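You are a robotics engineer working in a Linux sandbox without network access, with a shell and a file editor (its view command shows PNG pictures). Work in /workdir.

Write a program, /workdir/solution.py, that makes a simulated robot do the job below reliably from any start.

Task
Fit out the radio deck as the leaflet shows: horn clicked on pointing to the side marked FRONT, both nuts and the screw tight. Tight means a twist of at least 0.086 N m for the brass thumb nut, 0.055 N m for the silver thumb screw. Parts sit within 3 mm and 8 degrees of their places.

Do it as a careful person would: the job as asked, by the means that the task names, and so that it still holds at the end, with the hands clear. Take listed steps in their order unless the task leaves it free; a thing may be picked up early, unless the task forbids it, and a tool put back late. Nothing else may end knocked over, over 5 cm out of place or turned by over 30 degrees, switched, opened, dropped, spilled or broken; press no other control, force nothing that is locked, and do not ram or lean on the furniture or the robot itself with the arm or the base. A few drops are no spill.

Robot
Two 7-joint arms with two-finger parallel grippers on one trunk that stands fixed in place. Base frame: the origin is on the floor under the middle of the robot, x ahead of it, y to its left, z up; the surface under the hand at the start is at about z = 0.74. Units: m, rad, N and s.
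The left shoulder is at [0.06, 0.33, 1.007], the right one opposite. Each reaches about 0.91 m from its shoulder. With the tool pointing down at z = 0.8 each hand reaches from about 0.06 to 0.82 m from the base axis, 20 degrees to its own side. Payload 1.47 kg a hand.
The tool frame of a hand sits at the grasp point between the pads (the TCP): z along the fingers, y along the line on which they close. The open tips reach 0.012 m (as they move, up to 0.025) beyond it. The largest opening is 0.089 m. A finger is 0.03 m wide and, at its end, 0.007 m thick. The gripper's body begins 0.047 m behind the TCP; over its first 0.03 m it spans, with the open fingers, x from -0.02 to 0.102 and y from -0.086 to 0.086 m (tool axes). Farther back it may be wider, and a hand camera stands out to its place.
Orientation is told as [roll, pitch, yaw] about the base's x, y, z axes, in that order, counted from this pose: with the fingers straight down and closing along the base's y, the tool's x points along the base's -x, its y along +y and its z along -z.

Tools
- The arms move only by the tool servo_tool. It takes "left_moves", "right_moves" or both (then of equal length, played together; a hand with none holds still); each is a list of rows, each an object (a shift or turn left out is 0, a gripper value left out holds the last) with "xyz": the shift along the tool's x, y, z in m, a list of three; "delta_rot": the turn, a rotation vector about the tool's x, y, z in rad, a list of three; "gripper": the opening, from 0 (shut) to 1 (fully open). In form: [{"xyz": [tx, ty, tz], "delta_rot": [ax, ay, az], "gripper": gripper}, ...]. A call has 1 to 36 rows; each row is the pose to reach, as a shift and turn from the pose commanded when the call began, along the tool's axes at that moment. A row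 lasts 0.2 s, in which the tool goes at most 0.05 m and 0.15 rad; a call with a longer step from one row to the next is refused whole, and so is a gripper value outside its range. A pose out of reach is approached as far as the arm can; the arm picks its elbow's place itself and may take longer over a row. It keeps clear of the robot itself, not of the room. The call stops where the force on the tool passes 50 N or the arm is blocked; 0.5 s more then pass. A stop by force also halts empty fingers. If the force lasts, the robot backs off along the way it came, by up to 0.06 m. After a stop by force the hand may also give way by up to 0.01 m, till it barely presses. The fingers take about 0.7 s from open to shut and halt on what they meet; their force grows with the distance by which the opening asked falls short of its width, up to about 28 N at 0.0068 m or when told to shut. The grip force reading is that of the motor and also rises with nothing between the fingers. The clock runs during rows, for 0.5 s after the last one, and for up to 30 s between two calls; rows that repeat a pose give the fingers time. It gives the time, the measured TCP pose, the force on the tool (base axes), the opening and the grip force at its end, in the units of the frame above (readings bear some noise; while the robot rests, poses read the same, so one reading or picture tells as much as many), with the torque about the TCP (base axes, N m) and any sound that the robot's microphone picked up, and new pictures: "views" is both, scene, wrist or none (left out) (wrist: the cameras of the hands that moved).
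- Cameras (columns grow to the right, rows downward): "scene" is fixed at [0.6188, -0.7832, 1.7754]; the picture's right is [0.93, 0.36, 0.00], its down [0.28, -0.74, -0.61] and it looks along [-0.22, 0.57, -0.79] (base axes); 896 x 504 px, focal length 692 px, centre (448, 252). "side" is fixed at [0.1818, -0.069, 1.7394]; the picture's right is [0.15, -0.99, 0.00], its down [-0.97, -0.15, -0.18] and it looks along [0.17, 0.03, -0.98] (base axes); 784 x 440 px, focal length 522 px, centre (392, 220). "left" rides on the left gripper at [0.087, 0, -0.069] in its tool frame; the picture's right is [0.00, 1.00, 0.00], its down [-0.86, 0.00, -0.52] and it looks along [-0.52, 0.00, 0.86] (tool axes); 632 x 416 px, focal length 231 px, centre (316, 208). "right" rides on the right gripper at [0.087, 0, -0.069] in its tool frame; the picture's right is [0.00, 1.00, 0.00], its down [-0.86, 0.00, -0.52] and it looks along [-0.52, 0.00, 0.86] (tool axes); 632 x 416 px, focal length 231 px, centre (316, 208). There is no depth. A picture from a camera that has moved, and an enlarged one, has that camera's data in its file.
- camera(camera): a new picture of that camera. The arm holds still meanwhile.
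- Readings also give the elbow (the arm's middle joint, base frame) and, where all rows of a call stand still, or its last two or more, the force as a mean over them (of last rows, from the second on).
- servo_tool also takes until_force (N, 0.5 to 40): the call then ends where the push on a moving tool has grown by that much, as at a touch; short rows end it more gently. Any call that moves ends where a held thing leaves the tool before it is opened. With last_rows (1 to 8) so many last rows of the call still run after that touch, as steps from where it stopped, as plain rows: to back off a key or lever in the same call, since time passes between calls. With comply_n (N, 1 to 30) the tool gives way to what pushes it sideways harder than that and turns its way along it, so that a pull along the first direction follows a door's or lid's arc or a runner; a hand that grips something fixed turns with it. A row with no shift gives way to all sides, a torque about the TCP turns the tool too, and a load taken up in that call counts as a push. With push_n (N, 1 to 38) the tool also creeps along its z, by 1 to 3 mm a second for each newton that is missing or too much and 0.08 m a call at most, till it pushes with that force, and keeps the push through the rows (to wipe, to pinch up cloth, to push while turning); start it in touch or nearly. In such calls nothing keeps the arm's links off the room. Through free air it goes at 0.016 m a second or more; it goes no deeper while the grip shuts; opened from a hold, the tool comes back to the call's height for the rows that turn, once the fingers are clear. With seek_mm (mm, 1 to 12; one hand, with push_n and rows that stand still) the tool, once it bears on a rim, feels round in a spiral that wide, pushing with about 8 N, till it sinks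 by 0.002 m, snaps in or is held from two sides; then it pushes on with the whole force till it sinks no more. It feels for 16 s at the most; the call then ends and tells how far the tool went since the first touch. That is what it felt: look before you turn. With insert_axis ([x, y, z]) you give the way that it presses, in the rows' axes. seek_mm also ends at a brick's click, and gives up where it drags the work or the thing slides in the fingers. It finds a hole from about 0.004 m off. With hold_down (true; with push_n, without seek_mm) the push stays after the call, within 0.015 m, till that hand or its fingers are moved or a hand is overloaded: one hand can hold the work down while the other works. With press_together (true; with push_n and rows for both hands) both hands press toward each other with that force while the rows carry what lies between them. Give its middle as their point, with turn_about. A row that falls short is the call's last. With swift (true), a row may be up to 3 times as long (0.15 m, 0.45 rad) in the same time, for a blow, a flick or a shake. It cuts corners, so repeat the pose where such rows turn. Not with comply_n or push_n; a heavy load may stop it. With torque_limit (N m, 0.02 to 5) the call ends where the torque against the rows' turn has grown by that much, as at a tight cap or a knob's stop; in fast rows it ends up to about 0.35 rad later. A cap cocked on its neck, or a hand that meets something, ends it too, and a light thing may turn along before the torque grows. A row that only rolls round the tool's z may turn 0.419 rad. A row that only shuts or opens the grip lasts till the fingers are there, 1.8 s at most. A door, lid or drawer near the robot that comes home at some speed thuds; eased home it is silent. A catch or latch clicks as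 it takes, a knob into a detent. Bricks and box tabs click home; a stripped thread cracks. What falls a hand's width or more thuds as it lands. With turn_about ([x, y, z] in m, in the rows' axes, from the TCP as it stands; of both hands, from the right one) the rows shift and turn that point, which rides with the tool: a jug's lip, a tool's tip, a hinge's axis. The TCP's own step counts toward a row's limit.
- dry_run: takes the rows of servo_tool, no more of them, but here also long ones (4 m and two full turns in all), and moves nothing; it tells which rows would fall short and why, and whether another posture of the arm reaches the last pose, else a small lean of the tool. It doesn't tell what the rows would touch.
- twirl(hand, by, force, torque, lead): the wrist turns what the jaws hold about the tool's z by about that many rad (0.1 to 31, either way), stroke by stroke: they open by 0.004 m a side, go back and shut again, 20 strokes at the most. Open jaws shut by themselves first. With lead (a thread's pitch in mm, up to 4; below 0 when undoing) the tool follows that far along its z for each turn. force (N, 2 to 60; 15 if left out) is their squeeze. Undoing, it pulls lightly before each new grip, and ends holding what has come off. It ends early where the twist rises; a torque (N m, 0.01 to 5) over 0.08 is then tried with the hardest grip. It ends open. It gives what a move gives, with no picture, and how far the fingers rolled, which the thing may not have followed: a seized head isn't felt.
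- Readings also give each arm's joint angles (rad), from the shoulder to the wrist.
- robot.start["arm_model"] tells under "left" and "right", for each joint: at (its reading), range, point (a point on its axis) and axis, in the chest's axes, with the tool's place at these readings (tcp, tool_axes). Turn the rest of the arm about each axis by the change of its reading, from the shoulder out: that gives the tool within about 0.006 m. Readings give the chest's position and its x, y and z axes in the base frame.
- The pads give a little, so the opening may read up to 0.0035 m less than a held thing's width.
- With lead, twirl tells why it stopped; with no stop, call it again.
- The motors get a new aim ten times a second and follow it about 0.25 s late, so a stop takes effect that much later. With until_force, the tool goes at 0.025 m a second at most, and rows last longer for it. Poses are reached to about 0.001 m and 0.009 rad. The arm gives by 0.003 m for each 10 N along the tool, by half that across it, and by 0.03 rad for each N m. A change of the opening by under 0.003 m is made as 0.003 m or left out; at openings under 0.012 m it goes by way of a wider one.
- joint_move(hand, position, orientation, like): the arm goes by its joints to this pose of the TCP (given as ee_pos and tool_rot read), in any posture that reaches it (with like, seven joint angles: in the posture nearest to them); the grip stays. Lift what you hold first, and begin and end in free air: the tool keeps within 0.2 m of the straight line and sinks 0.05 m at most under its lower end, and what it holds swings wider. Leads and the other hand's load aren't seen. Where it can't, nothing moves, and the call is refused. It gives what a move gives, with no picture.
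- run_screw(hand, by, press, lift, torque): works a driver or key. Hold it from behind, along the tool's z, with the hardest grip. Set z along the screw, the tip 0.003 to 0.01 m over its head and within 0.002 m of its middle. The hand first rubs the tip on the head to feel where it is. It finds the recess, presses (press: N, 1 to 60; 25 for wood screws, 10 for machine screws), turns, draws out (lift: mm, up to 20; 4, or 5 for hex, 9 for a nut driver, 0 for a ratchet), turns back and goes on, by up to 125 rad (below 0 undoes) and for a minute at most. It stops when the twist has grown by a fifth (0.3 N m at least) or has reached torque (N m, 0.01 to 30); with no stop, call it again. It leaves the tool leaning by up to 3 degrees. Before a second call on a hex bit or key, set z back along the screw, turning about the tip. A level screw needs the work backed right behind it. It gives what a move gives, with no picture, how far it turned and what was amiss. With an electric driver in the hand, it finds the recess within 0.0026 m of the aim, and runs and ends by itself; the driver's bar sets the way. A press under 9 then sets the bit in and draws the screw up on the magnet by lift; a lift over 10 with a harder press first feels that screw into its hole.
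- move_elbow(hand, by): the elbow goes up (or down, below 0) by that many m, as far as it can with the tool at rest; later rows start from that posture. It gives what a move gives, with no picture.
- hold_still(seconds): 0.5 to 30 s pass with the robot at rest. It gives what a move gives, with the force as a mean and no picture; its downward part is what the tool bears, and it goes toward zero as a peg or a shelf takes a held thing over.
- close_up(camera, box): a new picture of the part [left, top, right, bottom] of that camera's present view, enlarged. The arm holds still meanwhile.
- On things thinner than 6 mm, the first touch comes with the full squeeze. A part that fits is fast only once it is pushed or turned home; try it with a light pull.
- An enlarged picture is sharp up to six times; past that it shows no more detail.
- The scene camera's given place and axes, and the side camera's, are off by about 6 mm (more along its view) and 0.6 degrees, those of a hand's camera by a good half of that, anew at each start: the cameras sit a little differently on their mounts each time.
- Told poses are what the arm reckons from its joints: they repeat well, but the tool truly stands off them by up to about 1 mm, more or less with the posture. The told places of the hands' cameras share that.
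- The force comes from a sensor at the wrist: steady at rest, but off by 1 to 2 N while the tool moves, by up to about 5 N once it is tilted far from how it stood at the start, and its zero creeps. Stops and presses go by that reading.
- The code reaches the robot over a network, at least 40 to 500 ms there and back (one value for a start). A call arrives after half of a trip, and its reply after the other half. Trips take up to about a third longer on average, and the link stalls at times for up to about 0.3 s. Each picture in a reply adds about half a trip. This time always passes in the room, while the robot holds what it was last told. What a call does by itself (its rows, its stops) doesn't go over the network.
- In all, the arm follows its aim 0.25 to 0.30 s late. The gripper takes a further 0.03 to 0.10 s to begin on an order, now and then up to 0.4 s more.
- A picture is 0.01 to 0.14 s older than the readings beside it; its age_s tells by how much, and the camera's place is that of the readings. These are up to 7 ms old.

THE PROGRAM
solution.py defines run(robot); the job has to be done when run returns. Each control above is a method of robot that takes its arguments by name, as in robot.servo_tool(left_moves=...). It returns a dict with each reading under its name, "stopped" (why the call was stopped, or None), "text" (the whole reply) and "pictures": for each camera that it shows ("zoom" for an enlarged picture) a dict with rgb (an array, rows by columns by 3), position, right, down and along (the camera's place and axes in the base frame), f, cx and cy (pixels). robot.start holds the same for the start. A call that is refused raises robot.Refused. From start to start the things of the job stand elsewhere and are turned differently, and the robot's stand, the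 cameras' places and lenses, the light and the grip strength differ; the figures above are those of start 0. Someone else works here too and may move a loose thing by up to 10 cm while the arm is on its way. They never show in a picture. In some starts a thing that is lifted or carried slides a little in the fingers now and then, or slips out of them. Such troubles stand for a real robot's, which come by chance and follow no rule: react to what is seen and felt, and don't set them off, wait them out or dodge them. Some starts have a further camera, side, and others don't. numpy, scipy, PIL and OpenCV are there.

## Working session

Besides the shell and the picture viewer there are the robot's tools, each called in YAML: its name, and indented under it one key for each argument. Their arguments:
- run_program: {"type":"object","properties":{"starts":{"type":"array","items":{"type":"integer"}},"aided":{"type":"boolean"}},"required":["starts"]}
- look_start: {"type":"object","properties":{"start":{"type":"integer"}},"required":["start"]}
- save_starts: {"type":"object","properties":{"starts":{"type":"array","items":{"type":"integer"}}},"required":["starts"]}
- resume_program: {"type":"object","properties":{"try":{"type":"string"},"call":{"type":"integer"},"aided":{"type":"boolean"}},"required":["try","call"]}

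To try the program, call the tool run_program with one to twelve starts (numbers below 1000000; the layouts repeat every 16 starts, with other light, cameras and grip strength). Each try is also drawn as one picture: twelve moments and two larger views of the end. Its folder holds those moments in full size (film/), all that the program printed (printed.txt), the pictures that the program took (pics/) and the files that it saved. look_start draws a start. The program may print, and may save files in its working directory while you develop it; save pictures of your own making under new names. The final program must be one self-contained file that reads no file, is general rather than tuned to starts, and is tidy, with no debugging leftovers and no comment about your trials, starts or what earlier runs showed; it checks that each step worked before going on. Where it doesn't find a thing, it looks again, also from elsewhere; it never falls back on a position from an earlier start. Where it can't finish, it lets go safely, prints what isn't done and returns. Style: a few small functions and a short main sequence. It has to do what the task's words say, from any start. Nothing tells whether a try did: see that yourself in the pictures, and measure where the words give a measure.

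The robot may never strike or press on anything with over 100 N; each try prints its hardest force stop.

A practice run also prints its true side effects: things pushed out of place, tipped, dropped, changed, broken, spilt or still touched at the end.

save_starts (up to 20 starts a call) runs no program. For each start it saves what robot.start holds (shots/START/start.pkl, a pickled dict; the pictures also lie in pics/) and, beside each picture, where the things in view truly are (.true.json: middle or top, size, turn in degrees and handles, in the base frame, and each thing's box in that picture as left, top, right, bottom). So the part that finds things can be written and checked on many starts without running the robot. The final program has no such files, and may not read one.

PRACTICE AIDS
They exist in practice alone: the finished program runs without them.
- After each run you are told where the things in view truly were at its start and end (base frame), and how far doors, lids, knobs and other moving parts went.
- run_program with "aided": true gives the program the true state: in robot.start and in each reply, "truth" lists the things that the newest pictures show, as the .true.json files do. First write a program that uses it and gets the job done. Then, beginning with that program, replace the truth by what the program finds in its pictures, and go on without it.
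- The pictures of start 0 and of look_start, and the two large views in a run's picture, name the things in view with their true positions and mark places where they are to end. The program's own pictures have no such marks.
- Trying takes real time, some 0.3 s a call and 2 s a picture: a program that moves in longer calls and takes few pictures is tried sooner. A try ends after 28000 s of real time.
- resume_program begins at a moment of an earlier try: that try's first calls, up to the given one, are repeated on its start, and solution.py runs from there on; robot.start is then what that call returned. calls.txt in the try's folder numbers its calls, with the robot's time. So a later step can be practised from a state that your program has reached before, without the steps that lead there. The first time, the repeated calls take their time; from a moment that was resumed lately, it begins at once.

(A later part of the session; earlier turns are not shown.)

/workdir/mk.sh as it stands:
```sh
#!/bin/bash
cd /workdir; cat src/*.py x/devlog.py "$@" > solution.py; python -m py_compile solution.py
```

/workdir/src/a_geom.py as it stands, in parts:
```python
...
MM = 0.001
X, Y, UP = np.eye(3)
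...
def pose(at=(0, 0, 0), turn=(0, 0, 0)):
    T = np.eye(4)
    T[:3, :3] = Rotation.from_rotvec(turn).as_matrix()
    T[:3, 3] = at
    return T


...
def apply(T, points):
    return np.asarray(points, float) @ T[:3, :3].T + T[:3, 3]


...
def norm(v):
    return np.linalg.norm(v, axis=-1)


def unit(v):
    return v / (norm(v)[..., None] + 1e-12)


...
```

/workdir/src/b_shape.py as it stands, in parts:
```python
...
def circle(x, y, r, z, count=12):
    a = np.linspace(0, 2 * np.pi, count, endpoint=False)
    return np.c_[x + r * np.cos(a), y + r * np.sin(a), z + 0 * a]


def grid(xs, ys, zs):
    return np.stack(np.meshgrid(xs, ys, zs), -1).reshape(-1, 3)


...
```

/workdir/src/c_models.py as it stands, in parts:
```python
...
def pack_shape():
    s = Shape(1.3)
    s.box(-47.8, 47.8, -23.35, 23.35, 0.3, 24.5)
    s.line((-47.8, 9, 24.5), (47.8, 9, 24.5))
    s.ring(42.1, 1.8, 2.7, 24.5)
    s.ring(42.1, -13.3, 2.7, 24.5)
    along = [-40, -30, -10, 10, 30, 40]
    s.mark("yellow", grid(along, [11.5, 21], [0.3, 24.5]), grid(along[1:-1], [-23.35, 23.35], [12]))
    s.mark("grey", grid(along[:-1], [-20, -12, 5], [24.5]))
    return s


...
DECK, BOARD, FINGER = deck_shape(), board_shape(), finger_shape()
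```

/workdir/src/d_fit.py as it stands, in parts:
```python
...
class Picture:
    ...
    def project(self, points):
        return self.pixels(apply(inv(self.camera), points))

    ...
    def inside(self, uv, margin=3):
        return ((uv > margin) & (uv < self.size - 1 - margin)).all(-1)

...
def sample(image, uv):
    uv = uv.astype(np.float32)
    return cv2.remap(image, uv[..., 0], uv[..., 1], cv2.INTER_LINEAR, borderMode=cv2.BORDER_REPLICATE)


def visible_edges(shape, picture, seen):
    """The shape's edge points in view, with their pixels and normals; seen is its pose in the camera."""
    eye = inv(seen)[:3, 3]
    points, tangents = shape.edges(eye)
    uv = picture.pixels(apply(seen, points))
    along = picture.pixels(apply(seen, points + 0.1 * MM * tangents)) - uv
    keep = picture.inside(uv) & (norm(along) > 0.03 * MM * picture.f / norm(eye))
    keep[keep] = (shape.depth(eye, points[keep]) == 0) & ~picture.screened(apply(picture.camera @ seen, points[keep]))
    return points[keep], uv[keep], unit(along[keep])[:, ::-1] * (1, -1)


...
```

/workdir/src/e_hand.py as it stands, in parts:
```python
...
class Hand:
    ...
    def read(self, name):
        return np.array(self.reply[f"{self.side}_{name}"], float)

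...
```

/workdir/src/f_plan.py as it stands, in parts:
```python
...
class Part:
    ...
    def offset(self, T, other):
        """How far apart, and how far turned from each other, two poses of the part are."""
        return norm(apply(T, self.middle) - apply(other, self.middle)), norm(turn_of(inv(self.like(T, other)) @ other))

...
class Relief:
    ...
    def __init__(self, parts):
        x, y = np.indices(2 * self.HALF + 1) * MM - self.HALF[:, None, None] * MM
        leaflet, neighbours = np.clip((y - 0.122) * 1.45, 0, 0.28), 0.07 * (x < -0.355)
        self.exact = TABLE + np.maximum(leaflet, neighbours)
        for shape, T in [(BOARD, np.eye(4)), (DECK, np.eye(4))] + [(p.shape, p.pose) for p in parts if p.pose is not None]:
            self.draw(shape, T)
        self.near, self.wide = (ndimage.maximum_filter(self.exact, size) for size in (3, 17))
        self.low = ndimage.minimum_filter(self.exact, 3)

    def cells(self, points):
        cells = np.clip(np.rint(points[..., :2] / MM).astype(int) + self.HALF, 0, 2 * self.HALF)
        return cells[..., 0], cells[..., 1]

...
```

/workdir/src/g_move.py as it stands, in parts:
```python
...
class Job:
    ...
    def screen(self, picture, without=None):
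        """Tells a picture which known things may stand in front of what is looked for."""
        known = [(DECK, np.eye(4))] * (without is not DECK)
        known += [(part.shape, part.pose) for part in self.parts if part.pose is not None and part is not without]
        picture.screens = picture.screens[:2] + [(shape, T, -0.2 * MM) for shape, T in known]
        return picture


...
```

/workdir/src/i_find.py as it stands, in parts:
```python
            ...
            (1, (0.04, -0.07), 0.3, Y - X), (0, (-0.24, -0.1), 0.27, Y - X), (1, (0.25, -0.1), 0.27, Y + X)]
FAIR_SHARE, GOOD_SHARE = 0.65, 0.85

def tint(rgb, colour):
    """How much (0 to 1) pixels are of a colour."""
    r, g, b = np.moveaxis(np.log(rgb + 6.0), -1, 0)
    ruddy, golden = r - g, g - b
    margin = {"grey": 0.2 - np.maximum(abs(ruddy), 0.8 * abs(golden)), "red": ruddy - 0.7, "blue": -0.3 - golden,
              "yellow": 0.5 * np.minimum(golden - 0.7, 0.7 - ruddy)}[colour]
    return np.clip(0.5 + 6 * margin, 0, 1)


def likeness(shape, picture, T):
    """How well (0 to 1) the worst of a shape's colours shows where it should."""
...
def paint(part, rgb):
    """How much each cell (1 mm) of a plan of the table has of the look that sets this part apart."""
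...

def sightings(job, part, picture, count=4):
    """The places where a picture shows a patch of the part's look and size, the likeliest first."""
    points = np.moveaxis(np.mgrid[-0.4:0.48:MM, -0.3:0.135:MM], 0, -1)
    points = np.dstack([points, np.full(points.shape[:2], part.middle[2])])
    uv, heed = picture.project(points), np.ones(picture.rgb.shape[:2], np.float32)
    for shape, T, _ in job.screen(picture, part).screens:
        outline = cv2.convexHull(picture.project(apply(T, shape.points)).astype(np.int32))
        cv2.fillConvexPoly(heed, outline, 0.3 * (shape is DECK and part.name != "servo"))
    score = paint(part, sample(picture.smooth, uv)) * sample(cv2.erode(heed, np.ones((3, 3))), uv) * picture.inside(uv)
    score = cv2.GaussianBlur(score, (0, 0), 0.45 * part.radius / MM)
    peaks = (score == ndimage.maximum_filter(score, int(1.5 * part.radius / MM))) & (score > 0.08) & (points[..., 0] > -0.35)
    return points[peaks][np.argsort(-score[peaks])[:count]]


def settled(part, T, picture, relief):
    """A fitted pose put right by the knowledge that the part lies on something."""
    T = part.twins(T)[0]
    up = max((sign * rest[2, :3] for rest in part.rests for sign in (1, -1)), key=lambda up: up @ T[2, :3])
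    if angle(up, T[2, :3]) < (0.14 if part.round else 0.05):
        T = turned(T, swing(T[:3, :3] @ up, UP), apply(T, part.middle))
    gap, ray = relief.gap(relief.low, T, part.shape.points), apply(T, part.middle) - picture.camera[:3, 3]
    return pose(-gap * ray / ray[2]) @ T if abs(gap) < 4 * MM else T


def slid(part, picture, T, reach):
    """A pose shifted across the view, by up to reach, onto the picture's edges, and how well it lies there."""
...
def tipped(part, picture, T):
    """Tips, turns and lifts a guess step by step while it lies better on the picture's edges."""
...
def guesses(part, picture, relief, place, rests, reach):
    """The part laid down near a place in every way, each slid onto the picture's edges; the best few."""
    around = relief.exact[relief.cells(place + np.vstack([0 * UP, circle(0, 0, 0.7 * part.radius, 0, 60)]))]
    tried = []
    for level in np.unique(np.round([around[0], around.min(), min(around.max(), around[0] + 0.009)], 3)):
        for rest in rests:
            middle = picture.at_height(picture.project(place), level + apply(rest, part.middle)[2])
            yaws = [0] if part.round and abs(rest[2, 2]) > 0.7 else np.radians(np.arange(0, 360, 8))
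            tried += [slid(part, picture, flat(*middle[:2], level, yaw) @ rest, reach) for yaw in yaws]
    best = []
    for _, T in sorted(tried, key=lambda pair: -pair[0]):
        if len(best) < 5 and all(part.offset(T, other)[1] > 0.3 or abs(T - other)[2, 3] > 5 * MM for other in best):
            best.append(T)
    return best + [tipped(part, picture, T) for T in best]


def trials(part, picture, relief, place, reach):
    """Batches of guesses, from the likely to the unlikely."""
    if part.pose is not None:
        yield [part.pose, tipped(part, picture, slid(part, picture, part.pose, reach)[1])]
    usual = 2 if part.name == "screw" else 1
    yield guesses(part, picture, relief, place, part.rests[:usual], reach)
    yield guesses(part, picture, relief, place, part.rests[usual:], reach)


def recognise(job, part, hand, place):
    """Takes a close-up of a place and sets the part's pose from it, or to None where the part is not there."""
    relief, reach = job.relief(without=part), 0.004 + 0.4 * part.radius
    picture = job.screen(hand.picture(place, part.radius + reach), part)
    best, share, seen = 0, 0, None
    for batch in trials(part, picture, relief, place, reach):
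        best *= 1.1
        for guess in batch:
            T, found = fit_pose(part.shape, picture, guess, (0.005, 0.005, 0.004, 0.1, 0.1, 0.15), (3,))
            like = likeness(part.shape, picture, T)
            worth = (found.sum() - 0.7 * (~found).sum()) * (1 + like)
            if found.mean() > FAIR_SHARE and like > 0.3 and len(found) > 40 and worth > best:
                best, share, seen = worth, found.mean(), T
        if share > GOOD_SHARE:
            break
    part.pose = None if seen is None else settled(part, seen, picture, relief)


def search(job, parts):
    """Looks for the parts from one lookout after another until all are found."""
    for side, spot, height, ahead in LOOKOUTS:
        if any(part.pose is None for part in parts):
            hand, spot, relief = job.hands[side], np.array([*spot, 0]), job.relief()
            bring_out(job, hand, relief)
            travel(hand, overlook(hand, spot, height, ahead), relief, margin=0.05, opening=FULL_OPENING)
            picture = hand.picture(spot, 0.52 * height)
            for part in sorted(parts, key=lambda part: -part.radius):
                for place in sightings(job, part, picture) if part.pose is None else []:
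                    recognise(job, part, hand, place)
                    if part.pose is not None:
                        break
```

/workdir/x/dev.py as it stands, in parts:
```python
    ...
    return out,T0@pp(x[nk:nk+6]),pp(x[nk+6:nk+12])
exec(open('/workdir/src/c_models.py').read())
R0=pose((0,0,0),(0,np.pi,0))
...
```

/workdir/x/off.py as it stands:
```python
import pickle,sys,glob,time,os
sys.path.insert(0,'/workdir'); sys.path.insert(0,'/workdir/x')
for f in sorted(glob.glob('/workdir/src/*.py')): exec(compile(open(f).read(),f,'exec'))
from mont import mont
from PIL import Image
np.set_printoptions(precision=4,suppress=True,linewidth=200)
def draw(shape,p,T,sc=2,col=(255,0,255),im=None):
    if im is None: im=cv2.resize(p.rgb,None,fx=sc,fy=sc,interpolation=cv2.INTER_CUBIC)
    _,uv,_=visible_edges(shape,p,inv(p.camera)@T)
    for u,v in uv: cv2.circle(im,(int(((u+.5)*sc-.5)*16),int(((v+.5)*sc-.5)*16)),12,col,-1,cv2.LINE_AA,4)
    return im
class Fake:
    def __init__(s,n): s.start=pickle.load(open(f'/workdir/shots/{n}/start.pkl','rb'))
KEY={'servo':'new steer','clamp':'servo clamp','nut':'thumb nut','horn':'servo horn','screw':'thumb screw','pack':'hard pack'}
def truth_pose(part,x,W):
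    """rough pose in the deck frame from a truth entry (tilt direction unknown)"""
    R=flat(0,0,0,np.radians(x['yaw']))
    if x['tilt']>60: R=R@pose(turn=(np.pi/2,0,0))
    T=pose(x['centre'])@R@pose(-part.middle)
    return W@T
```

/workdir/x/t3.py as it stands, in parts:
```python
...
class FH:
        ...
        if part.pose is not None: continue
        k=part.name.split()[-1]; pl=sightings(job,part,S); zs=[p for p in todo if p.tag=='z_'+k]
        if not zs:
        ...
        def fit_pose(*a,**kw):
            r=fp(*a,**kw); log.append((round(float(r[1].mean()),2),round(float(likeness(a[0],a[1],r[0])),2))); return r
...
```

```bash
cd /workdir && python - <<'E'
s=open('src/i_find.py').read()
s=s.replace("np.log(rgb + 6.0), -1, 0)","np.log(rgb + 10.0), -1, 0)").replace("golden - 0.7, 0.7 - ruddy","golden - 0.62, 0.7 - ruddy")
a=s.index('def sightings'); b=s.index('def settled')
s=s[:a]+'''def sightings(job, part, picture, count=4):
    """The places where a picture shows a patch of the part's look and size, the likeliest first."""
    points = np.moveaxis(np.mgrid[-0.35:0.35:MM, -0.19:0.135:MM], 0, -1)
    points = np.dstack([points, np.full(points.shape[:2], part.middle[2])])
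    uv, heed = picture.project(points), np.ones(picture.rgb.shape[:2], np.float32)
    for shape, T, _ in job.screen(picture, part).screens:
        outline = cv2.convexHull(picture.project(apply(T, shape.points)).astype(np.int32))
        cv2.fillConvexPoly(heed, outline, 0.3 * (shape is DECK and part.name != "servo"))
    look = paint(part, sample(picture.smooth, uv)) * sample(cv2.erode(heed, np.ones((3, 3))), uv) * picture.inside(uv)
    score = cv2.GaussianBlur(look, (0, 0), 0.5 * part.radius / MM, borderType=cv2.BORDER_CONSTANT)
    peaks = (score == ndimage.maximum_filter(score, int(1.5 * part.radius / MM))) & (score > 0.06)
    return [np.average(points, (0, 1), look * (norm(points - peak) < 1.3 * part.radius) + 1e-9)
            for peak in points[peaks][np.argsort(-score[peaks])[:count]]]


'''+s[b:]
s=s.replace('''    around = relief.exact[relief.cells(place + np.vstack([0 * UP, circle(0, 0, 0.7 * part.radius, 0, 60)]))]
    tried = []
    for level in np.unique(np.round([around[0], around.min(), min(around.max(), around[0] + 0.009)], 3)):
''','''    ticks = np.linspace(-0.7, 0.7, 21) * part.radius
    around, tried = relief.exact[relief.cells(place + grid(ticks, ticks, [0]))], []
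    for level in np.unique(np.round([np.median(around), around.min(), min(around.max(), np.median(around) + 0.008)], 3)):
''')
s=s.replace("    return best + [tipped(part, picture, T) for T in best]","    return best")
a=s.index('def trials'); b=s.index('def search')
s=s[:a]+'''def trials(part, picture, relief, place, reach):
    """Batches of guesses, from the likely to the unlikely."""
    if part.pose is not None:
        yield [slid(part, picture, part.pose, reach)[1]]
    usual = 2 if part.name == "screw" else 1
    yield guesses(part, picture, relief, place, part.rests[:usual], reach)
    yield guesses(part, picture, relief, place, part.rests[usual:], reach)


def judge(part, picture, relief, guess, slack):
    """Fits a guess. Gives what speaks for the outcome, the share of its edges that were found, and its pose."""
    T, found = fit_pose(part.shape, picture, guess, (0.005, 0.005, 0.004 * slack, 0.1 * slack, 0.1 * slack, 0.15), (3,))
    like, gap = likeness(part.shape, picture, T), relief.gap(relief.low, T, part.shape.points)
    if found.mean() < FAIR_SHARE or like < 0.25 or len(found) < 40:
        return 0, 0, None
    plausible = 1 - 0.06 * slack - min(0.3, 40 * max(0, abs(gap) - 2 * MM))
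    return (found.sum() - 0.7 * (~found).sum()) * (1 + like) * plausible, found.mean(), T


def recognise(job, part, hand, place):
    """Takes a close-up of a place and sets the part's pose from it, or to None where the part is not there."""
    relief, reach = job.relief(without=part), 0.004 + 0.4 * part.radius
    picture = job.screen(hand.picture(place, part.radius + reach), part)
    best, share, seen = 0, 0, None
    for batch in trials(part, picture, relief, place, reach):
        fits = [judge(part, picture, relief, T, 0.1) for T in batch]
        fits += [judge(part, picture, relief, tipped(part, picture, T), 1) for T in batch[:3]]
        best, share, seen = max([(1.15 * best, share, seen)] + fits, key=lambda fit: fit[0])
        if share > GOOD_SHARE:
            break
    part.pose = None if seen is None else settled(part, seen, picture, relief)


'''+s[b:]
s=s.replace("0.65, 0.85","0.65, 0.8")
open('src/i_find.py','w').write(s)
s=open('src/c_models.py').read()
s=s.replace('grid(along, [11.5, 21], [0.3, 24.5]), grid(along[1:-1], [-23.35, 23.35], [12]))','grid(along, [11.5, 21], [24.5]), grid(along, [-15, 0, 15], [0.3]), grid(along, [-23.35, 23.35], [12]))')
open('src/c_models.py','w').write(s)
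E
sed -i 's/pl=sightings(job,part,S)/pl=np.array(sightings(job,part,S))/' x/t3.py
python x/t3.py 008_start0,008_start1,008_start2,008_start5,008_start7,008_start9,008_start10,008_start14 | grep -v "nut r0"
```

```text
008_start0
   pack absent, 3 proposals [[-324.0, 50.0], [-314.0, -134.0], [73.0, 94.0]]
   clamp r0 d3 e[0. 0. 0.] yaw0 tilt0/0 (0.87, 1.0) n8 2s
   servo absent, 1 proposals [[98.0, -129.0]]
   horn r0 d5 e[ 0.  1. -0.] yaw0 tilt0/0 (0.88, 0.95) n16 4s
   screw absent, 4 proposals [[117.0, -149.0], [84.0, -32.0], [-87.0, -33.0], [84.0, 35.0]]
   nut r1 d1 e[ 0. -0.  0.] yaw0 tilt0/0 (0.98, 1.0) n2 0s
   nut r1 d1 e[0. 0. 0.] yaw179 tilt0/0 (1.0, 0.99) n2 0s
   pack r0 d18 e[ 1. -1. -1.] yaw0 tilt0/0 (0.91, 1.0) n8 3s
   servo r0 d3 e[ 0. -1. -1.] yaw0 tilt14/15 (0.83, 0.72) n8 4s
   screw r0 d3 e[ 1. -2. -1.] yaw179 tilt90/90 (0.86, 0.91) n8 1s
008_start1
   pack absent, 4 proposals [[-324.0, 44.0], [-320.0, -90.0], [21.0, 111.0], [-116.0, 110.0]]
   clamp r0 d0 e[-2. -2.  0.] yaw0 tilt0/0 (0.85, 1.0) n8 2s
   servo r0 d3 e[-1. -2. -0.] yaw-0 tilt0/0 (0.86, 0.6) n8 3s
   horn r0 d1 e[-0. -1. -5.] yaw-0 tilt10/0 (0.89, 0.91) n8 2s
   screw absent, 4 proposals [[9.0, -35.0], [-87.0, -35.0], [37.0, -35.0], [81.0, -34.0]]
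   nut r1 d2 e[-2. -2.  1.] yaw59 tilt0/0 (0.93, 0.89) n2 0s
   pack r0 d5 e[1. 2. 1.] yaw-0 tilt0/0 (0.91, 1.0) n8 2s
   screw r0 d1 e[0. 0. 0.] yaw1 tilt0/0 (0.91, 0.99) n8 1s
008_start2
   pack r1 d23 e[-0. -0. -1.] yaw0 tilt8/8 (0.81, 0.55) n8 2s
   clamp r0 d4 e[-0. -0. -0.] yaw0 tilt0/0 (0.76, 1.0) n8 3s
   servo r0 d4 e[-0. -0. -1.] yaw0 tilt0/0 (0.81, 0.76) n8 4s
   horn r0 d3 e[-0. -0. -1.] yaw0 tilt0/0 (0.87, 0.7) n16 6s
   screw absent, 4 proposals [[0.0, -179.0], [50.0, 3.0], [18.0, -34.0], [-57.0, -35.0]]
   screw r2 d2 e[ 1.  1. -1.] yaw-69 tilt90/90 (0.94, 0.88) n8 1s
008_start5
   clamp r0 d4 e[-1.  0.  0.] yaw0 tilt0/0 (0.81, 1.0) n8 3s
   servo r0 d8 e[-1.  0. -0.] yaw0 tilt0/0 (0.96, 0.89) n8 3s
   horn r0 d1 e[-1.  2. -5.] yaw-0 tilt10/19 (0.88, 0.92) n8 3s
   screw absent, 4 proposals [[-85.0, -29.0], [-70.0, 0.0], [8.0, 1.0], [15.0, -33.0]]
   nut r1 d1 e[-1. -0. -0.] yaw140 tilt0/0 (0.84, 0.98) n2 1s
   pack r0 d15 e[ 2. -1. -9.] yaw0 tilt0/0 (0.95, 1.0) n8 3s
   screw r1 d0 e[-1. -1. -1.] yaw3 tilt0/0 (0.84, 1.0) n8 1s
008_start7
   clamp r0 d2 e[-0. -0. -0.] yaw0 tilt0/0 (0.84, 1.0) n8 2s
   servo rank0 d2 NONE [(0.8, 0.2), (0.73, 0.0), (0.33, 0.0), (0.36, 0.18), (0.37, 0.22), (0.8, 0.23), (0.75, 0.0), (0.44, 0.0), (0.39, 0.43), (0.43, 0.4), (0.35, 0.0), (0.37, 0.31), (0.34, 0.08), (0.44, 0.42), (0.44, 0.4), (0.41, 0.0)]
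   horn r0 d3 e[ 0. -0. -1.] yaw0 tilt0/0 (0.84, 0.86) n16 5s
   screw absent, 4 proposals [[19.0, -112.0], [27.0, -33.0], [64.0, -33.0], [54.0, 4.0]]
   pack r0 d9 e[ 0. -1. -1.] yaw0 tilt0/0 (0.91, 1.0) n8 2s
   servo r0 d4 e[-0. -1. -1.] yaw-0 tilt0/0 (0.87, 0.74) n8 3s
   screw r0 d4 e[-0. -2. -1.] yaw-93 tilt90/90 (0.79, 0.86) n12 2s
008_start9
   clamp r0 d2 e[ 1. -2. -0.] yaw0 tilt0/0 (0.94, 1.0) n8 2s
   servo r0 d3 e[ 2. -1. -0.] yaw0 tilt0/0 (0.86, 0.52) n8 3s
   horn r0 d2 e[ 1. -1. -0.] yaw0 tilt0/0 (0.87, 0.86) n8 2s
   screw absent, 4 proposals [[71.0, -33.0], [36.0, -33.0], [-69.0, -3.0], [-62.0, -34.0]]
   pack r0 d14 e[-1. -0. -1.] yaw-0 tilt0/0 (0.88, 1.0) n8 2s
   screw r1 d1 e[-2. -1. -1.] yaw6 tilt0/0 (0.96, 0.91) n8 1s
008_start10
   pack absent, 2 proposals [[-326.0, 50.0], [-318.0, -130.0]]
   clamp r0 d2 e[ 0. -1. -0.] yaw-0 tilt0/0 (0.77, 1.0) n8 2s
   servo r0 d1 e[ 0. -1. -1.] yaw0 tilt0/0 (0.76, 0.78) n16 5s
   horn r0 d2 e[ 1.  2. -9.] yaw-0 tilt12/6 (0.88, 1.0) n8 2s
   screw absent, 4 proposals [[83.0, -34.0], [54.0, -33.0], [-87.0, -33.0], [-66.0, -34.0]]
   pack r0 d3 e[ 1.  2. -1.] yaw-1 tilt14/14 (0.93, 1.0) n8 2s
   screw r0 d3 e[0. 2. 0.] yaw-1 tilt90/90 (0.8, 0.87) n10 1s
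008_start14
   pack absent, 3 proposals [[35.0, -106.0], [-325.0, 46.0], [-315.0, -129.0]]
   clamp r0 d2 e[-0. -0.  0.] yaw-0 tilt0/0 (0.76, 1.0) n8 2s
   servo r0 d3 e[-0. -0.  0.] yaw-0 tilt0/0 (0.77, 0.75) n16 6s
   horn r0 d2 e[-0. -0. -0.] yaw-0 tilt0/0 (0.88, 0.87) n8 2s
   screw absent, 4 proposals [[26.0, -115.0], [77.0, -121.0], [119.0, -112.0], [-1.0, -134.0]]
   nut r3 d2 e[-1. -0.  1.] yaw-27 tilt0/0 (0.9, 1.0) n2 0s
   nut r3 d1 e[-0. -0.  0.] yaw106 tilt0/0 (1.0, 0.99) n2 0s
   pack r0 d10 e[ 1. -2. -0.] yaw12 tilt157/20 (0.9, 0.38) n16 9s
   screw r2 d3 e[ 1. -1. -0.] yaw1 tilt90/90 (0.87, 0.86) n8 1s
```

```bash
cd /workdir && sed -i 's/^mont(ims.*/if len(sys.argv)>2: k=[i for i,l in enumerate(lab) if any(l.endswith(w) for w in sys.argv[2].split(","))]; ims=[ims[i].crop((300,150,964,682)) for i in k]; lab=[lab[i] for i in k]\nmont(ims,"v\/a.png",4,480,labels=lab)/' x/t3.py && python x/t3.py 008_start1,008_start5,008_start10,008_start14 pack,horn >/dev/null
```

```text
(no output)
```

View /workdir/v/a.png

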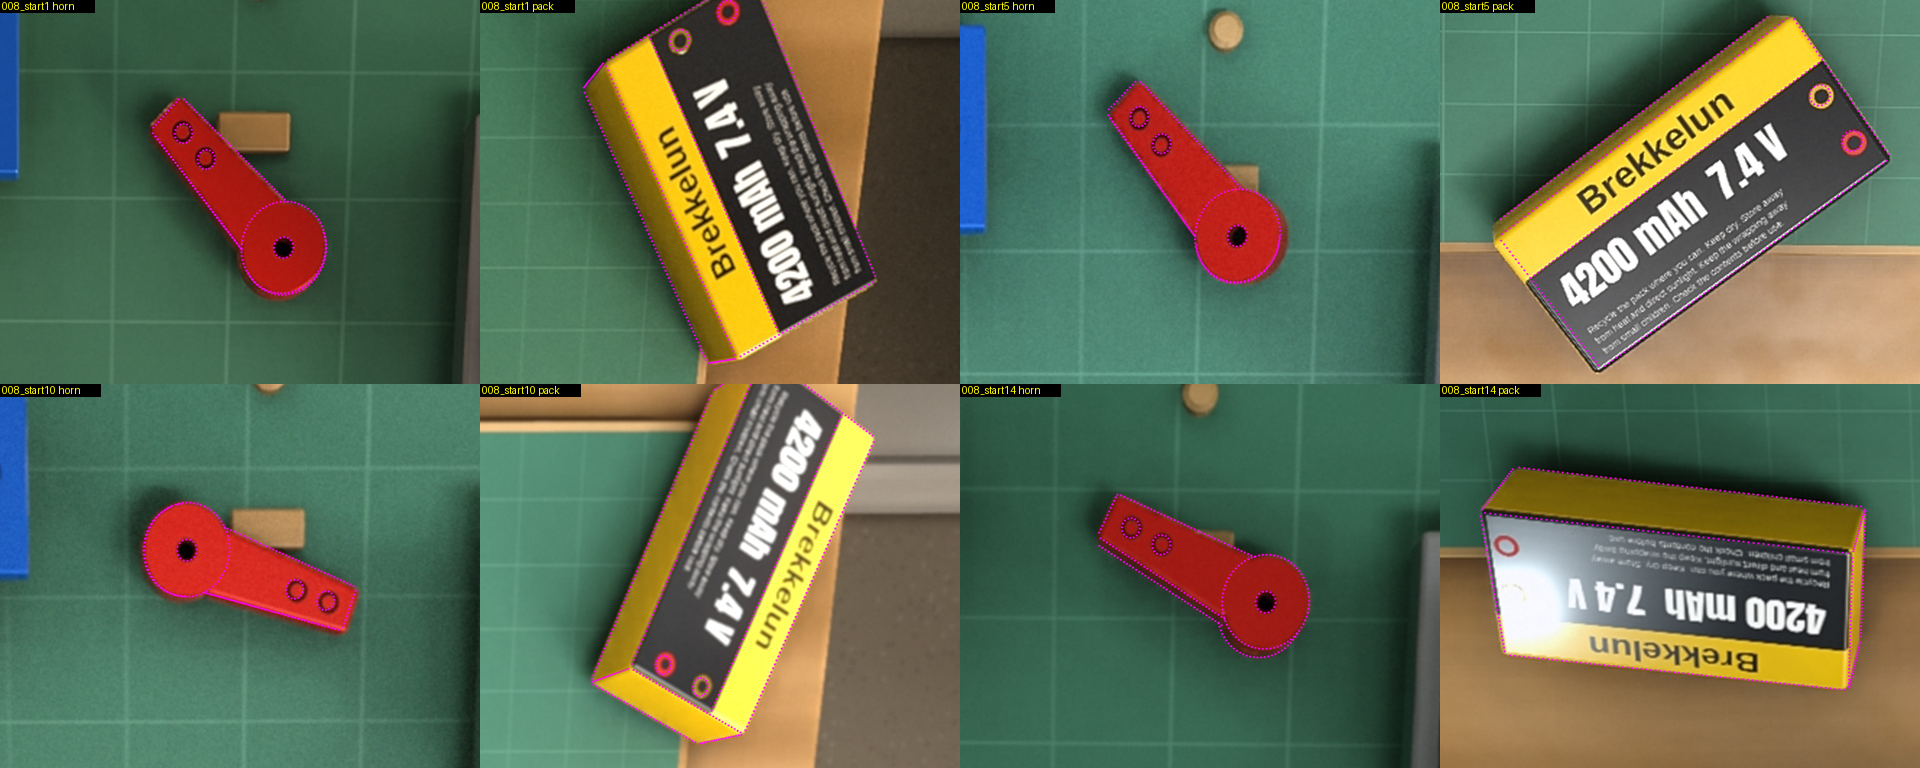

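```bash
cd /workdir && python - <<'E'
s=open('src/d_fit.py').read()
s=s.replace('''    return points[keep], uv[keep], unit(along[keep])[:, ::-1] * (1, -1)
''','''    cells = np.floor(uv[keep] * norm(eye) / (0.8 * shape.spacing * MM * picture.f)) @ (1, 4096)
    keep = np.flatnonzero(keep)[np.sort(np.unique(cells, return_index=True)[1])]
    return points[keep], uv[keep], unit(along[keep])[:, ::-1] * (1, -1)
''').replace("The shape's edge points in view, with","The shape's edge points in view, none twice in a place, with")
open('src/d_fit.py','w').write(s)
s=open('src/i_find.py').read()
a=s.index('def judge'); b=s.index('def search')
s=s[:a]+'''def judge(part, picture, relief, guess, slack):
    """Fits a guess. Gives what speaks for the outcome, the share of its edges that were found, and its pose."""
    T, found = fit_pose(part.shape, picture, guess, (0.005, 0.005, 0.004 * slack, 0.1 * slack, 0.1 * slack, 0.15), (3,))
    like, gap = likeness(part.shape, picture, T), relief.gap(relief.low, T, part.shape.points)
    expected = part.pose is not None and np.less(part.offset(T, part.pose), (0.005, 0.3)).all()
    if found.mean() < FAIR_SHARE or len(found) < 40 or like < (0.05 if expected else 0.25):
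        return 0, 0, None
    overturned = T[2, 2] < 0.7 and part.name != "screw"
    plausible = 1 - 0.06 * slack - 0.15 * overturned - min(0.3, 40 * max(0, abs(gap) - 2 * MM))
    return (found.sum() - 0.7 * (~found).sum()) * (1 + like) * plausible, found.mean(), T


def recognise(job, part, hand, place):
    """Takes a close-up of a place and sets the part's pose from it, or to None where the part is not there."""
    relief, reach = job.relief(without=part), 0.004 + 0.4 * part.radius
    picture = job.screen(hand.picture(place, part.radius + reach), part)
    best = 0, 0, None
    for batch in trials(part, picture, relief, place, reach):
        fits = [judge(part, picture, relief, T, 0.1) for T in batch]
        fits += [judge(part, picture, relief, tipped(part, picture, T), 1) for T in batch[:3]]
        best = max([best] + fits, key=lambda fit: fit[0])
        if best[1] > GOOD_SHARE:
            break
    if best[2] is not None and not part.round:
        flips = [best[2] @ pose(part.middle, np.pi * axis) @ pose(-part.middle) for axis in (X, Y, UP)]
        best = max([best] + [judge(part, picture, relief, T, 1) for T in flips], key=lambda fit: fit[0])
    part.pose = None if best[2] is None else settled(part, best[2], picture, relief)


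'''+s[b:]
open('src/i_find.py','w').write(s)
E
python x/t3.py 008_start0,008_start1,008_start2,008_start5,008_start7,008_start9,008_start10,008_start14 | grep -v "nut r\|absent\|clamp r0.*tilt0/0"
```

```text
008_start0
   horn r0 d5 e[ 0.  1. -0.] yaw0 tilt0/0 (0.87, 0.95) n19 5s
   pack r0 d18 e[ 1. -1. -1.] yaw0 tilt0/0 (0.94, 0.51) n11 3s
   servo r0 d3 e[ 0. -1. -1.] yaw0 tilt14/15 (0.81, 0.72) n11 4s
   screw r0 d3 e[ 1. -2. -1.] yaw179 tilt90/90 (0.92, 0.95) n8 2s
008_start1
   servo r0 d3 e[-1. -2. -0.] yaw0 tilt0/0 (0.88, 0.6) n11 3s
   horn r0 d1 e[-1. -2. -1.] yaw-0 tilt0/0 (0.88, 0.83) n19 8s
   pack r0 d5 e[1. 2. 1.] yaw-0 tilt0/0 (0.95, 0.53) n11 3s
   screw r0 d1 e[1. 1. 0.] yaw0 tilt0/0 (0.89, 0.98) n8 2s
008_start2
   pack r1 d23 e[-0. -0. -1.] yaw0 tilt8/8 (0.91, 0.33) n11 2s
   servo r0 d4 e[-0. -0. -1.] yaw0 tilt0/0 (0.8, 0.74) n19 9s
   horn r0 d3 e[-0. -0. -1.] yaw0 tilt0/0 (0.86, 0.98) n19 6s
   screw r2 d2 e[ 1.  1. -1.] yaw-69 tilt90/90 (0.93, 0.9) n8 1s
008_start5
   servo r0 d8 e[-1.  0. -0.] yaw0 tilt0/0 (0.96, 0.89) n11 3s
   horn r0 d1 e[ -1.   3. -12.] yaw0 tilt9/19 (0.9, 0.91) n11 3s
   pack r0 d15 e[ 2. -1. -9.] yaw0 tilt0/0 (0.99, 0.52) n11 4s
   screw r1 d0 e[-1. -1. -1.] yaw3 tilt0/0 (0.8, 1.0) n8 1s
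008_start7
   servo rank0 d2 NONE [(0.79, 0.2), (0.72, 0.0), (0.37, 0.2), (0.34, 0.23), (0.33, 0.3), (0.8, 0.23), (0.75, 0.0), (0.37, 0.19), (0.4, 0.08), (0.35, 0.09), (0.36, 0.31), (0.33, 0.0), (0.35, 0.5), (0.5, 0.07), (0.46, 0.0), (0.48, 0.0)]
   horn r0 d3 e[ 0. -0. -1.] yaw0 tilt0/0 (0.86, 0.7) n19 6s
   pack r0 d9 e[ 0. -1. -1.] yaw0 tilt0/0 (0.94, 0.52) n11 2s
   servo r0 d4 e[-0. -1. -1.] yaw-0 tilt0/0 (0.88, 0.74) n11 3s
   screw r0 d4 e[-0. -2. -1.] yaw-93 tilt90/90 (0.77, 0.87) n12 2s
008_start9
   servo r0 d3 e[ 2. -1. -0.] yaw0 tilt0/0 (0.85, 0.52) n11 3s
   horn r0 d2 e[ 1. -1. -0.] yaw1 tilt0/0 (0.86, 0.86) n11 2s
   pack r0 d14 e[-1. -0. -1.] yaw0 tilt0/0 (0.93, 0.36) n11 3s
   screw r1 d1 e[-1. -0. -1.] yaw0 tilt0/0 (0.93, 0.96) n8 1s
008_start10
   servo r0 d1 e[ 0. -1. -1.] yaw0 tilt0/0 (0.77, 0.78) n19 6s
   horn r0 d2 e[ 2.  1. -4.] yaw-1 tilt12/6 (0.83, 0.78) n19 5s
   pack r0 d3 e[ 1.  2. -1.] yaw-1 tilt14/14 (0.94, 0.52) n11 2s
   screw r0 d3 e[0. 2. 0.] yaw-1 tilt90/90 (0.79, 0.85) n10 1s
008_start14
   servo r0 d3 e[-0. -0.  0.] yaw-0 tilt0/0 (0.8, 0.76) n11 3s
   horn r0 d2 e[-0. -0. -0.] yaw-0 tilt0/0 (0.87, 0.87) n11 2s
   pack r0 d10 e[ 1. -2. -0.] yaw-1 tilt24/20 (0.85, 0.74) n19 12s
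   screw r2 d3 e[ 1. -1. -0.] yaw1 tilt90/90 (0.86, 0.9) n8 1s
```

```bash
cd /workdir && sed -i 's/return pose(-gap \* ray \/ ray\[2\]) @ T if abs(gap) < 4 \* MM else T/return pose(-gap * ray \/ ray[2]) @ T if -15 * MM < gap < 4 * MM else T/' src/i_find.py && sed -i 's/minimum_filter(self.exact, 3)/minimum_filter(self.exact, 5)/' src/f_plan.py && ./mk.sh x/e5.py
```

```text
(no output)
```

resume_program:
  try: "008_start0"
  call: 63
  aided: true

```text
start 0: the program ran to its end; ended at 275 s after 117 calls; force stops 0; side effects: none; picture: runs/010_start0/film.png
truly, at the start (base frame, m): new steering servo middle [0.325, -0.147, 0.766], turned -177.0 degrees; blue servo clamp middle [0.505, 0.166, 0.76], turned -90.0 degrees; yellow hard pack middle [0.55, -0.174, 0.762], turned 82.0 degrees; brass thumb nut middle [0.415, 0.22, 0.754], turned -90.0 degrees; brass thumb nut middle [0.414, 0.149, 0.754], turned 91.0 degrees; red servo horn middle [0.511, 0.085, 0.754], turned -90.0 degrees; silver thumb screw middle [0.398, -0.248, 0.756], turned 48.0 degrees; radio deck middle [0.46, -0.05, 0.778], turned -90.0 degrees; green parts board middle [0.46, -0.05, 0.749], turned -90.0 degrees; yellow tool chest middle [0.455, 0.365, 0.764], turned -90.0 degrees; radio deck leaflet middle [0.697, -0.101, 0.873], turned -90.0 degrees; beige tent roll middle [0.362, 0.37, 0.761], turned -90.0 degrees; white cool box lid middle [0.535, 0.38, 0.757], turned -90.0 degrees; red fire extinguisher middle [0.46, 0.435, 0.774], turned -90.0 degrees; green jerry can middle [0.375, 0.448, 0.774], turned -90.0 degrees
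truly, at the end (base frame, m): new steering servo middle [0.46, -0.002, 0.788], turned -90.0 degrees; blue servo clamp middle [0.459, -0.002, 0.797], turned -90.0 degrees; yellow hard pack middle [0.55, -0.174, 0.762], turned 82.0 degrees; brass thumb nut middle [0.415, 0.22, 0.754], turned -90.0 degrees; brass thumb nut middle [0.414, 0.149, 0.754], turned 91.0 degrees; red servo horn middle [0.511, 0.085, 0.754], turned -90.0 degrees; silver thumb screw middle [0.398, -0.248, 0.756], turned 48.0 degrees; radio deck middle [0.46, -0.05, 0.778], turned -90.0 degrees; green parts board middle [0.46, -0.05, 0.749], turned -90.0 degrees; radio deck leaflet middle [0.697, -0.101, 0.873], turned -90.0 degrees; yellow tool chest middle [0.455, 0.365, 0.764], turned -90.0 degrees; white cool box lid middle [0.535, 0.38, 0.757], turned -90.0 degrees; red fire extinguisher middle [0.46, 0.435, 0.774], turned -90.0 degrees
6.6   54. ] F [ 0.2 -0.3  0.2] T [ 0.05  0.03 -0.01] w 0.0405 0.1 q [ 0.35  0.27  0.    2.21  0.    0.66 -1.22] roll -1.22 
took [146] t 254.7 p [-216.7   45.7   54.3] F [ 0.1 -0.4 -0.2] T [ 0.05  0.02 -0.02] w 0.03 27.6 q [ 0.34  0.27  0.01  2.22  0.    0.65 -1.22] roll -1.22 
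held shift [-0.38 -0.01  0.85] r[0.1 0.  0. ] in tool [ 0.38 -0.01 20.61] r[  -0.  -180.     0.1]
lined [176] clamp est [-48.    0.   58.2] r[  0.   0. 180.] | true-est [-1.3 -1.1 -1.1] yaw -0 tilt 1
SNAP over_clamp call 176
before [176] t 271.0 p [-48.5  -0.   78.6] F [ 0.1 -0.2 -0.2] T [ 0.03  0.02 -0.02] w 0.03 27.4 q [ 0.56  0.35  0.13  2.01 -0.06  0.79 -0.83] roll -0.87 
   [177 t272.3] servo_tool stopped=stopped in row 4 (left hand): the force on the tool changed by as much as was asked; the commanded pose now lies on the row's line, as far along as the tool got sound=None
down [177] t 272.3 p [-48.4  -0.1  74.8] F [0.1 0.  0. ] T [ 0.    0.03 -0.01] w 0.03 28.5 q [ 0.57  0.36  0.13  2.01 -0.06  0.78 -0.83] roll -0.88 stopped in row 4 (left hand): the force on the tool changed by as much as was asked; the commanded pose now lies on the row's line, as far along as the tool got
time: 272.3
left_ee_pos: [0.461, -0.0019, 0.8262]
left_tool_rot: [0.005, -0.003, 1.573]
left_force: [0.1, 0.0, 0.0]
left_ft_torque: [0.0, 0.03, -0.01]
left_grip_width: 0.03
left_grip_force: 28.5
left_joint angles: [0.567, 0.358, 0.133, 2.011, -0.063, 0.784, -0.833]
left_elbow: [0.1838, 0.243, 1.2629]
right_ee_pos: [0.3316, -0.4995, 1.0271]
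right_tool_rot: [0.0, 0.002, 3.081]
right_force: [0.3, 0.1, 0.0]
right_ft_torque: [-0.01, 0.04, -0.03]
right_grip_width: 0.0265
right_grip_force: 0.0
right_joint angles: [-0.354, -0.553, -0.162, 2.368, -0.087, 1.321, -0.41]
right_elbow: [-0.046, -0.2999, 1.2831]
left joints allow a turn about the tool's z of: [2.793, -4.538]
chest position: [-0.0001, 0.0001, 1.007]
chest axes: [[1.0, 0.0, 0.0], [0.0, 1.0, 0.0], [0.0, 0.0, 1.0]]
stopped in row 4 (left hand): the force on the tool changed by as much as was asked; the commanded pose now lies on the row's line, as far along as the tool got
down [177] clamp est [-47.92  -0.24  54.4 ] r[  -0.1   -0.7 -180. ] | true-est [-0.4 -0.9 -1.3] yaw -0 tilt 1
up [179] t 274.7 p [-48.3   0.1 100. ] F [-0.2 -0.1 -0.1] T [ 0.   -0.02 -0.01] w 0.0355 0.2 q [ 0.56  0.31  0.14  2.   -0.05  0.84 -0.84] roll -0.88 
after [180] clamp est [-48.46  -0.61  43.99] r[-0.  -0.  -0.1] | true-est [ 0.1 -1.6 -0.9] yaw -0 tilt 0
SNAP done_clamp call 180
```

```bash
cd /workdir && grep -v "^left_\|^right_\|^chest\|^time\|joints allow" runs/010_start0/printed.txt | head -24 | cut -c1-260; python x/m.py 010_start0 list
```

```text
found [88] servo est [  96.48 -129.28   -5.26] r[ 11.1  11.4 -86.3] | true-est [-0.6 -1.9 -1.3] yaw -87 tilt 15
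found [88] clamp est [-216.56   45.88    7.79] r[-0.  0.  0.] | true-est [ 0.3 -1.5 -1.2] yaw -0 tilt 0
found [88] first nut est [-270.82  -44.35   -0.06] r[ 0.  0. -0.] | true-est [71.2 -2.4 -1.2] yaw -179 tilt 0
found [88] second nut est [-199.57  -45.42   -0.06] r[-0.  0. -0.] | true-est [-0.  -1.3 -1.2] yaw -179 tilt 0
found [88] horn est [-135.24   62.99   -0.26] r[-0.  -0.   0.3] | true-est [-0.1 -2.1 -0.6] yaw -0 tilt 0
found [88] screw est [ 54.64 -19.77  26.23] r[90.  -1.9 -1.9] | true-est [143.1 -34.6 -21.5] yaw 138 tilt 90
found [88] pack est [-315.33   36.93   24.43] r[-118.1 -115.1    8.5] | true-est [442.3  49.9  -2. ] yaw 172 tilt 0
SNAP found call 88
hover [92] servo est [  97.68 -129.63   -5.31] r[ 10.9  11.4 -86.2] | true-est [-1.8  0.9 -0.3] yaw -87 tilt 15
 [92] t 192.6 p [  97.5 -135.9   81.7] F [ 0.2 -0.1  0. ] T [ 0.02  0.02 -0.01] w 0.0295 0.0 q [ 0.26 -0.27  0.36  2.74  0.15  0.67  0.43] roll -0.54 
took [96] t 201.1 p [  98.  -136.8   66.3] F [ 0.2  0.  -0.7] T [ 0.01  0.03 -0.02] w 0.02 28.1 q [ 0.26 -0.22  0.37  2.76  0.14  0.61  0.44] roll -0.54 
held shift [ 0.14 -0.03  0.74] r[ 0.  -0.2  0.1] in tool [ 7.44 -0.03 45.89] r[  -0.1 -165.2    0.1]
lined [130] servo est [-48.   -0.   46.5] r[ 0.  0. -0.] | true-est [-0.1  0.8 -1.3] yaw 0 tilt 0
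SNAP over_servo call 130
before [130] t 221.2 p [-51.5  -0.   92.1] F [ 0.   0.1 -0.8] T [ 0.   -0.02 -0.01] w 0.02 28.4 q [ 0.38  0.48  0.45  1.8  -0.42  1.14 -0.55] roll 0.69 
   [131 t224.3] servo_tool stopped=stopped in row 11 (right hand): the force on the tool changed by as much as was asked; the commanded pose now lies on the row's line, as far along as the tool got sound=None
down [131] t 224.3 p [-52.7   0.5  62.5] F [0.2 0.2 0.2] T [-0.01 -0.02  0.01] w 0.02 27.6 q [ 0.39  0.53  0.43  1.82 -0.45  1.08 -0.52] roll 0.68 stopped in row 11 (right hand): the force on the tool changed by as much as was asked; the commanded pose now lie
stopped in row 11 (right hand): the force on the tool changed by as much as was asked; the commanded pose now lies on the row's line, as far along as the tool got
down [131] servo est [-49.33   0.52  16.89] r[-0.   0.2  0. ] | true-est [ 0.2  0.2 -1.7] yaw 0 tilt 0
up [133] t 226.9 p [-63.3   0.4 102.7] F [ 0.2 -0.2  0.1] T [0.05 0.02 0.  ] w 0.0265 0.1 q [ 0.4   0.49  0.45  1.75 -0.42  1.18 -0.54] roll 0.69 
after [134] servo est [-47.81  -0.2   15.64] r[-0.   0.   0.2] | true-est [-1.2  1.  -0.4] yaw 0 tilt 0
SNAP done_servo call 134
hover [142] clamp est [-216.68   45.74    7.79] r[  -0.    0. -180.] | true-est [ 0.4 -1.4 -1.2] yaw -0 tilt 0
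 [142] t 246.7 p [-217.3   46.6   54. ] F [ 0.2 -0.3  0.2] T [ 0.05  0.03 -0.01] w 0.0405 0.1 q [ 0.35  0.27  0.    2.21  0.    0.66 -1.22] roll -1.22 
0:search 1:recognise 2:recognise 3:recognise 4:recognise 5:recognise 6:recognise 7:recognise 8:recognise 9:recognise 10:recognise 11:recognise 12:search 13:recognise 14:recognise 15:see_held 16:see_held 17:see_deck 18:see_held 19:see_deck 20:see_held 21:see_deck 22:see_held 23:see_deck 24:see_held 25:see_deck 26:see_held 27:see_deck 28:see_held 29:see_deck 30:see_held 31:see_deck 32:see_held 33:see_deck 34:see_held 35:see_deck 36:recognise 37:recognise 38:see_held 39:see_held 40:see_deck 41:see_held 42:see_deck 43:see_held 44:see_deck 45:see_held 46:see_deck 47:see_held 48:see_deck 49:see_held 50:see_deck 51:see_held 52:see_deck 53:see_held 54:see_deck 55:see_held 56:see_deck 57:recognise
```

```bash
cd /workdir && python x/m.py 010_start0 1,9,10,11,14,15,34,35,36,37,38,55,56,57,2,3 4 480
```

```text
(no output)
```

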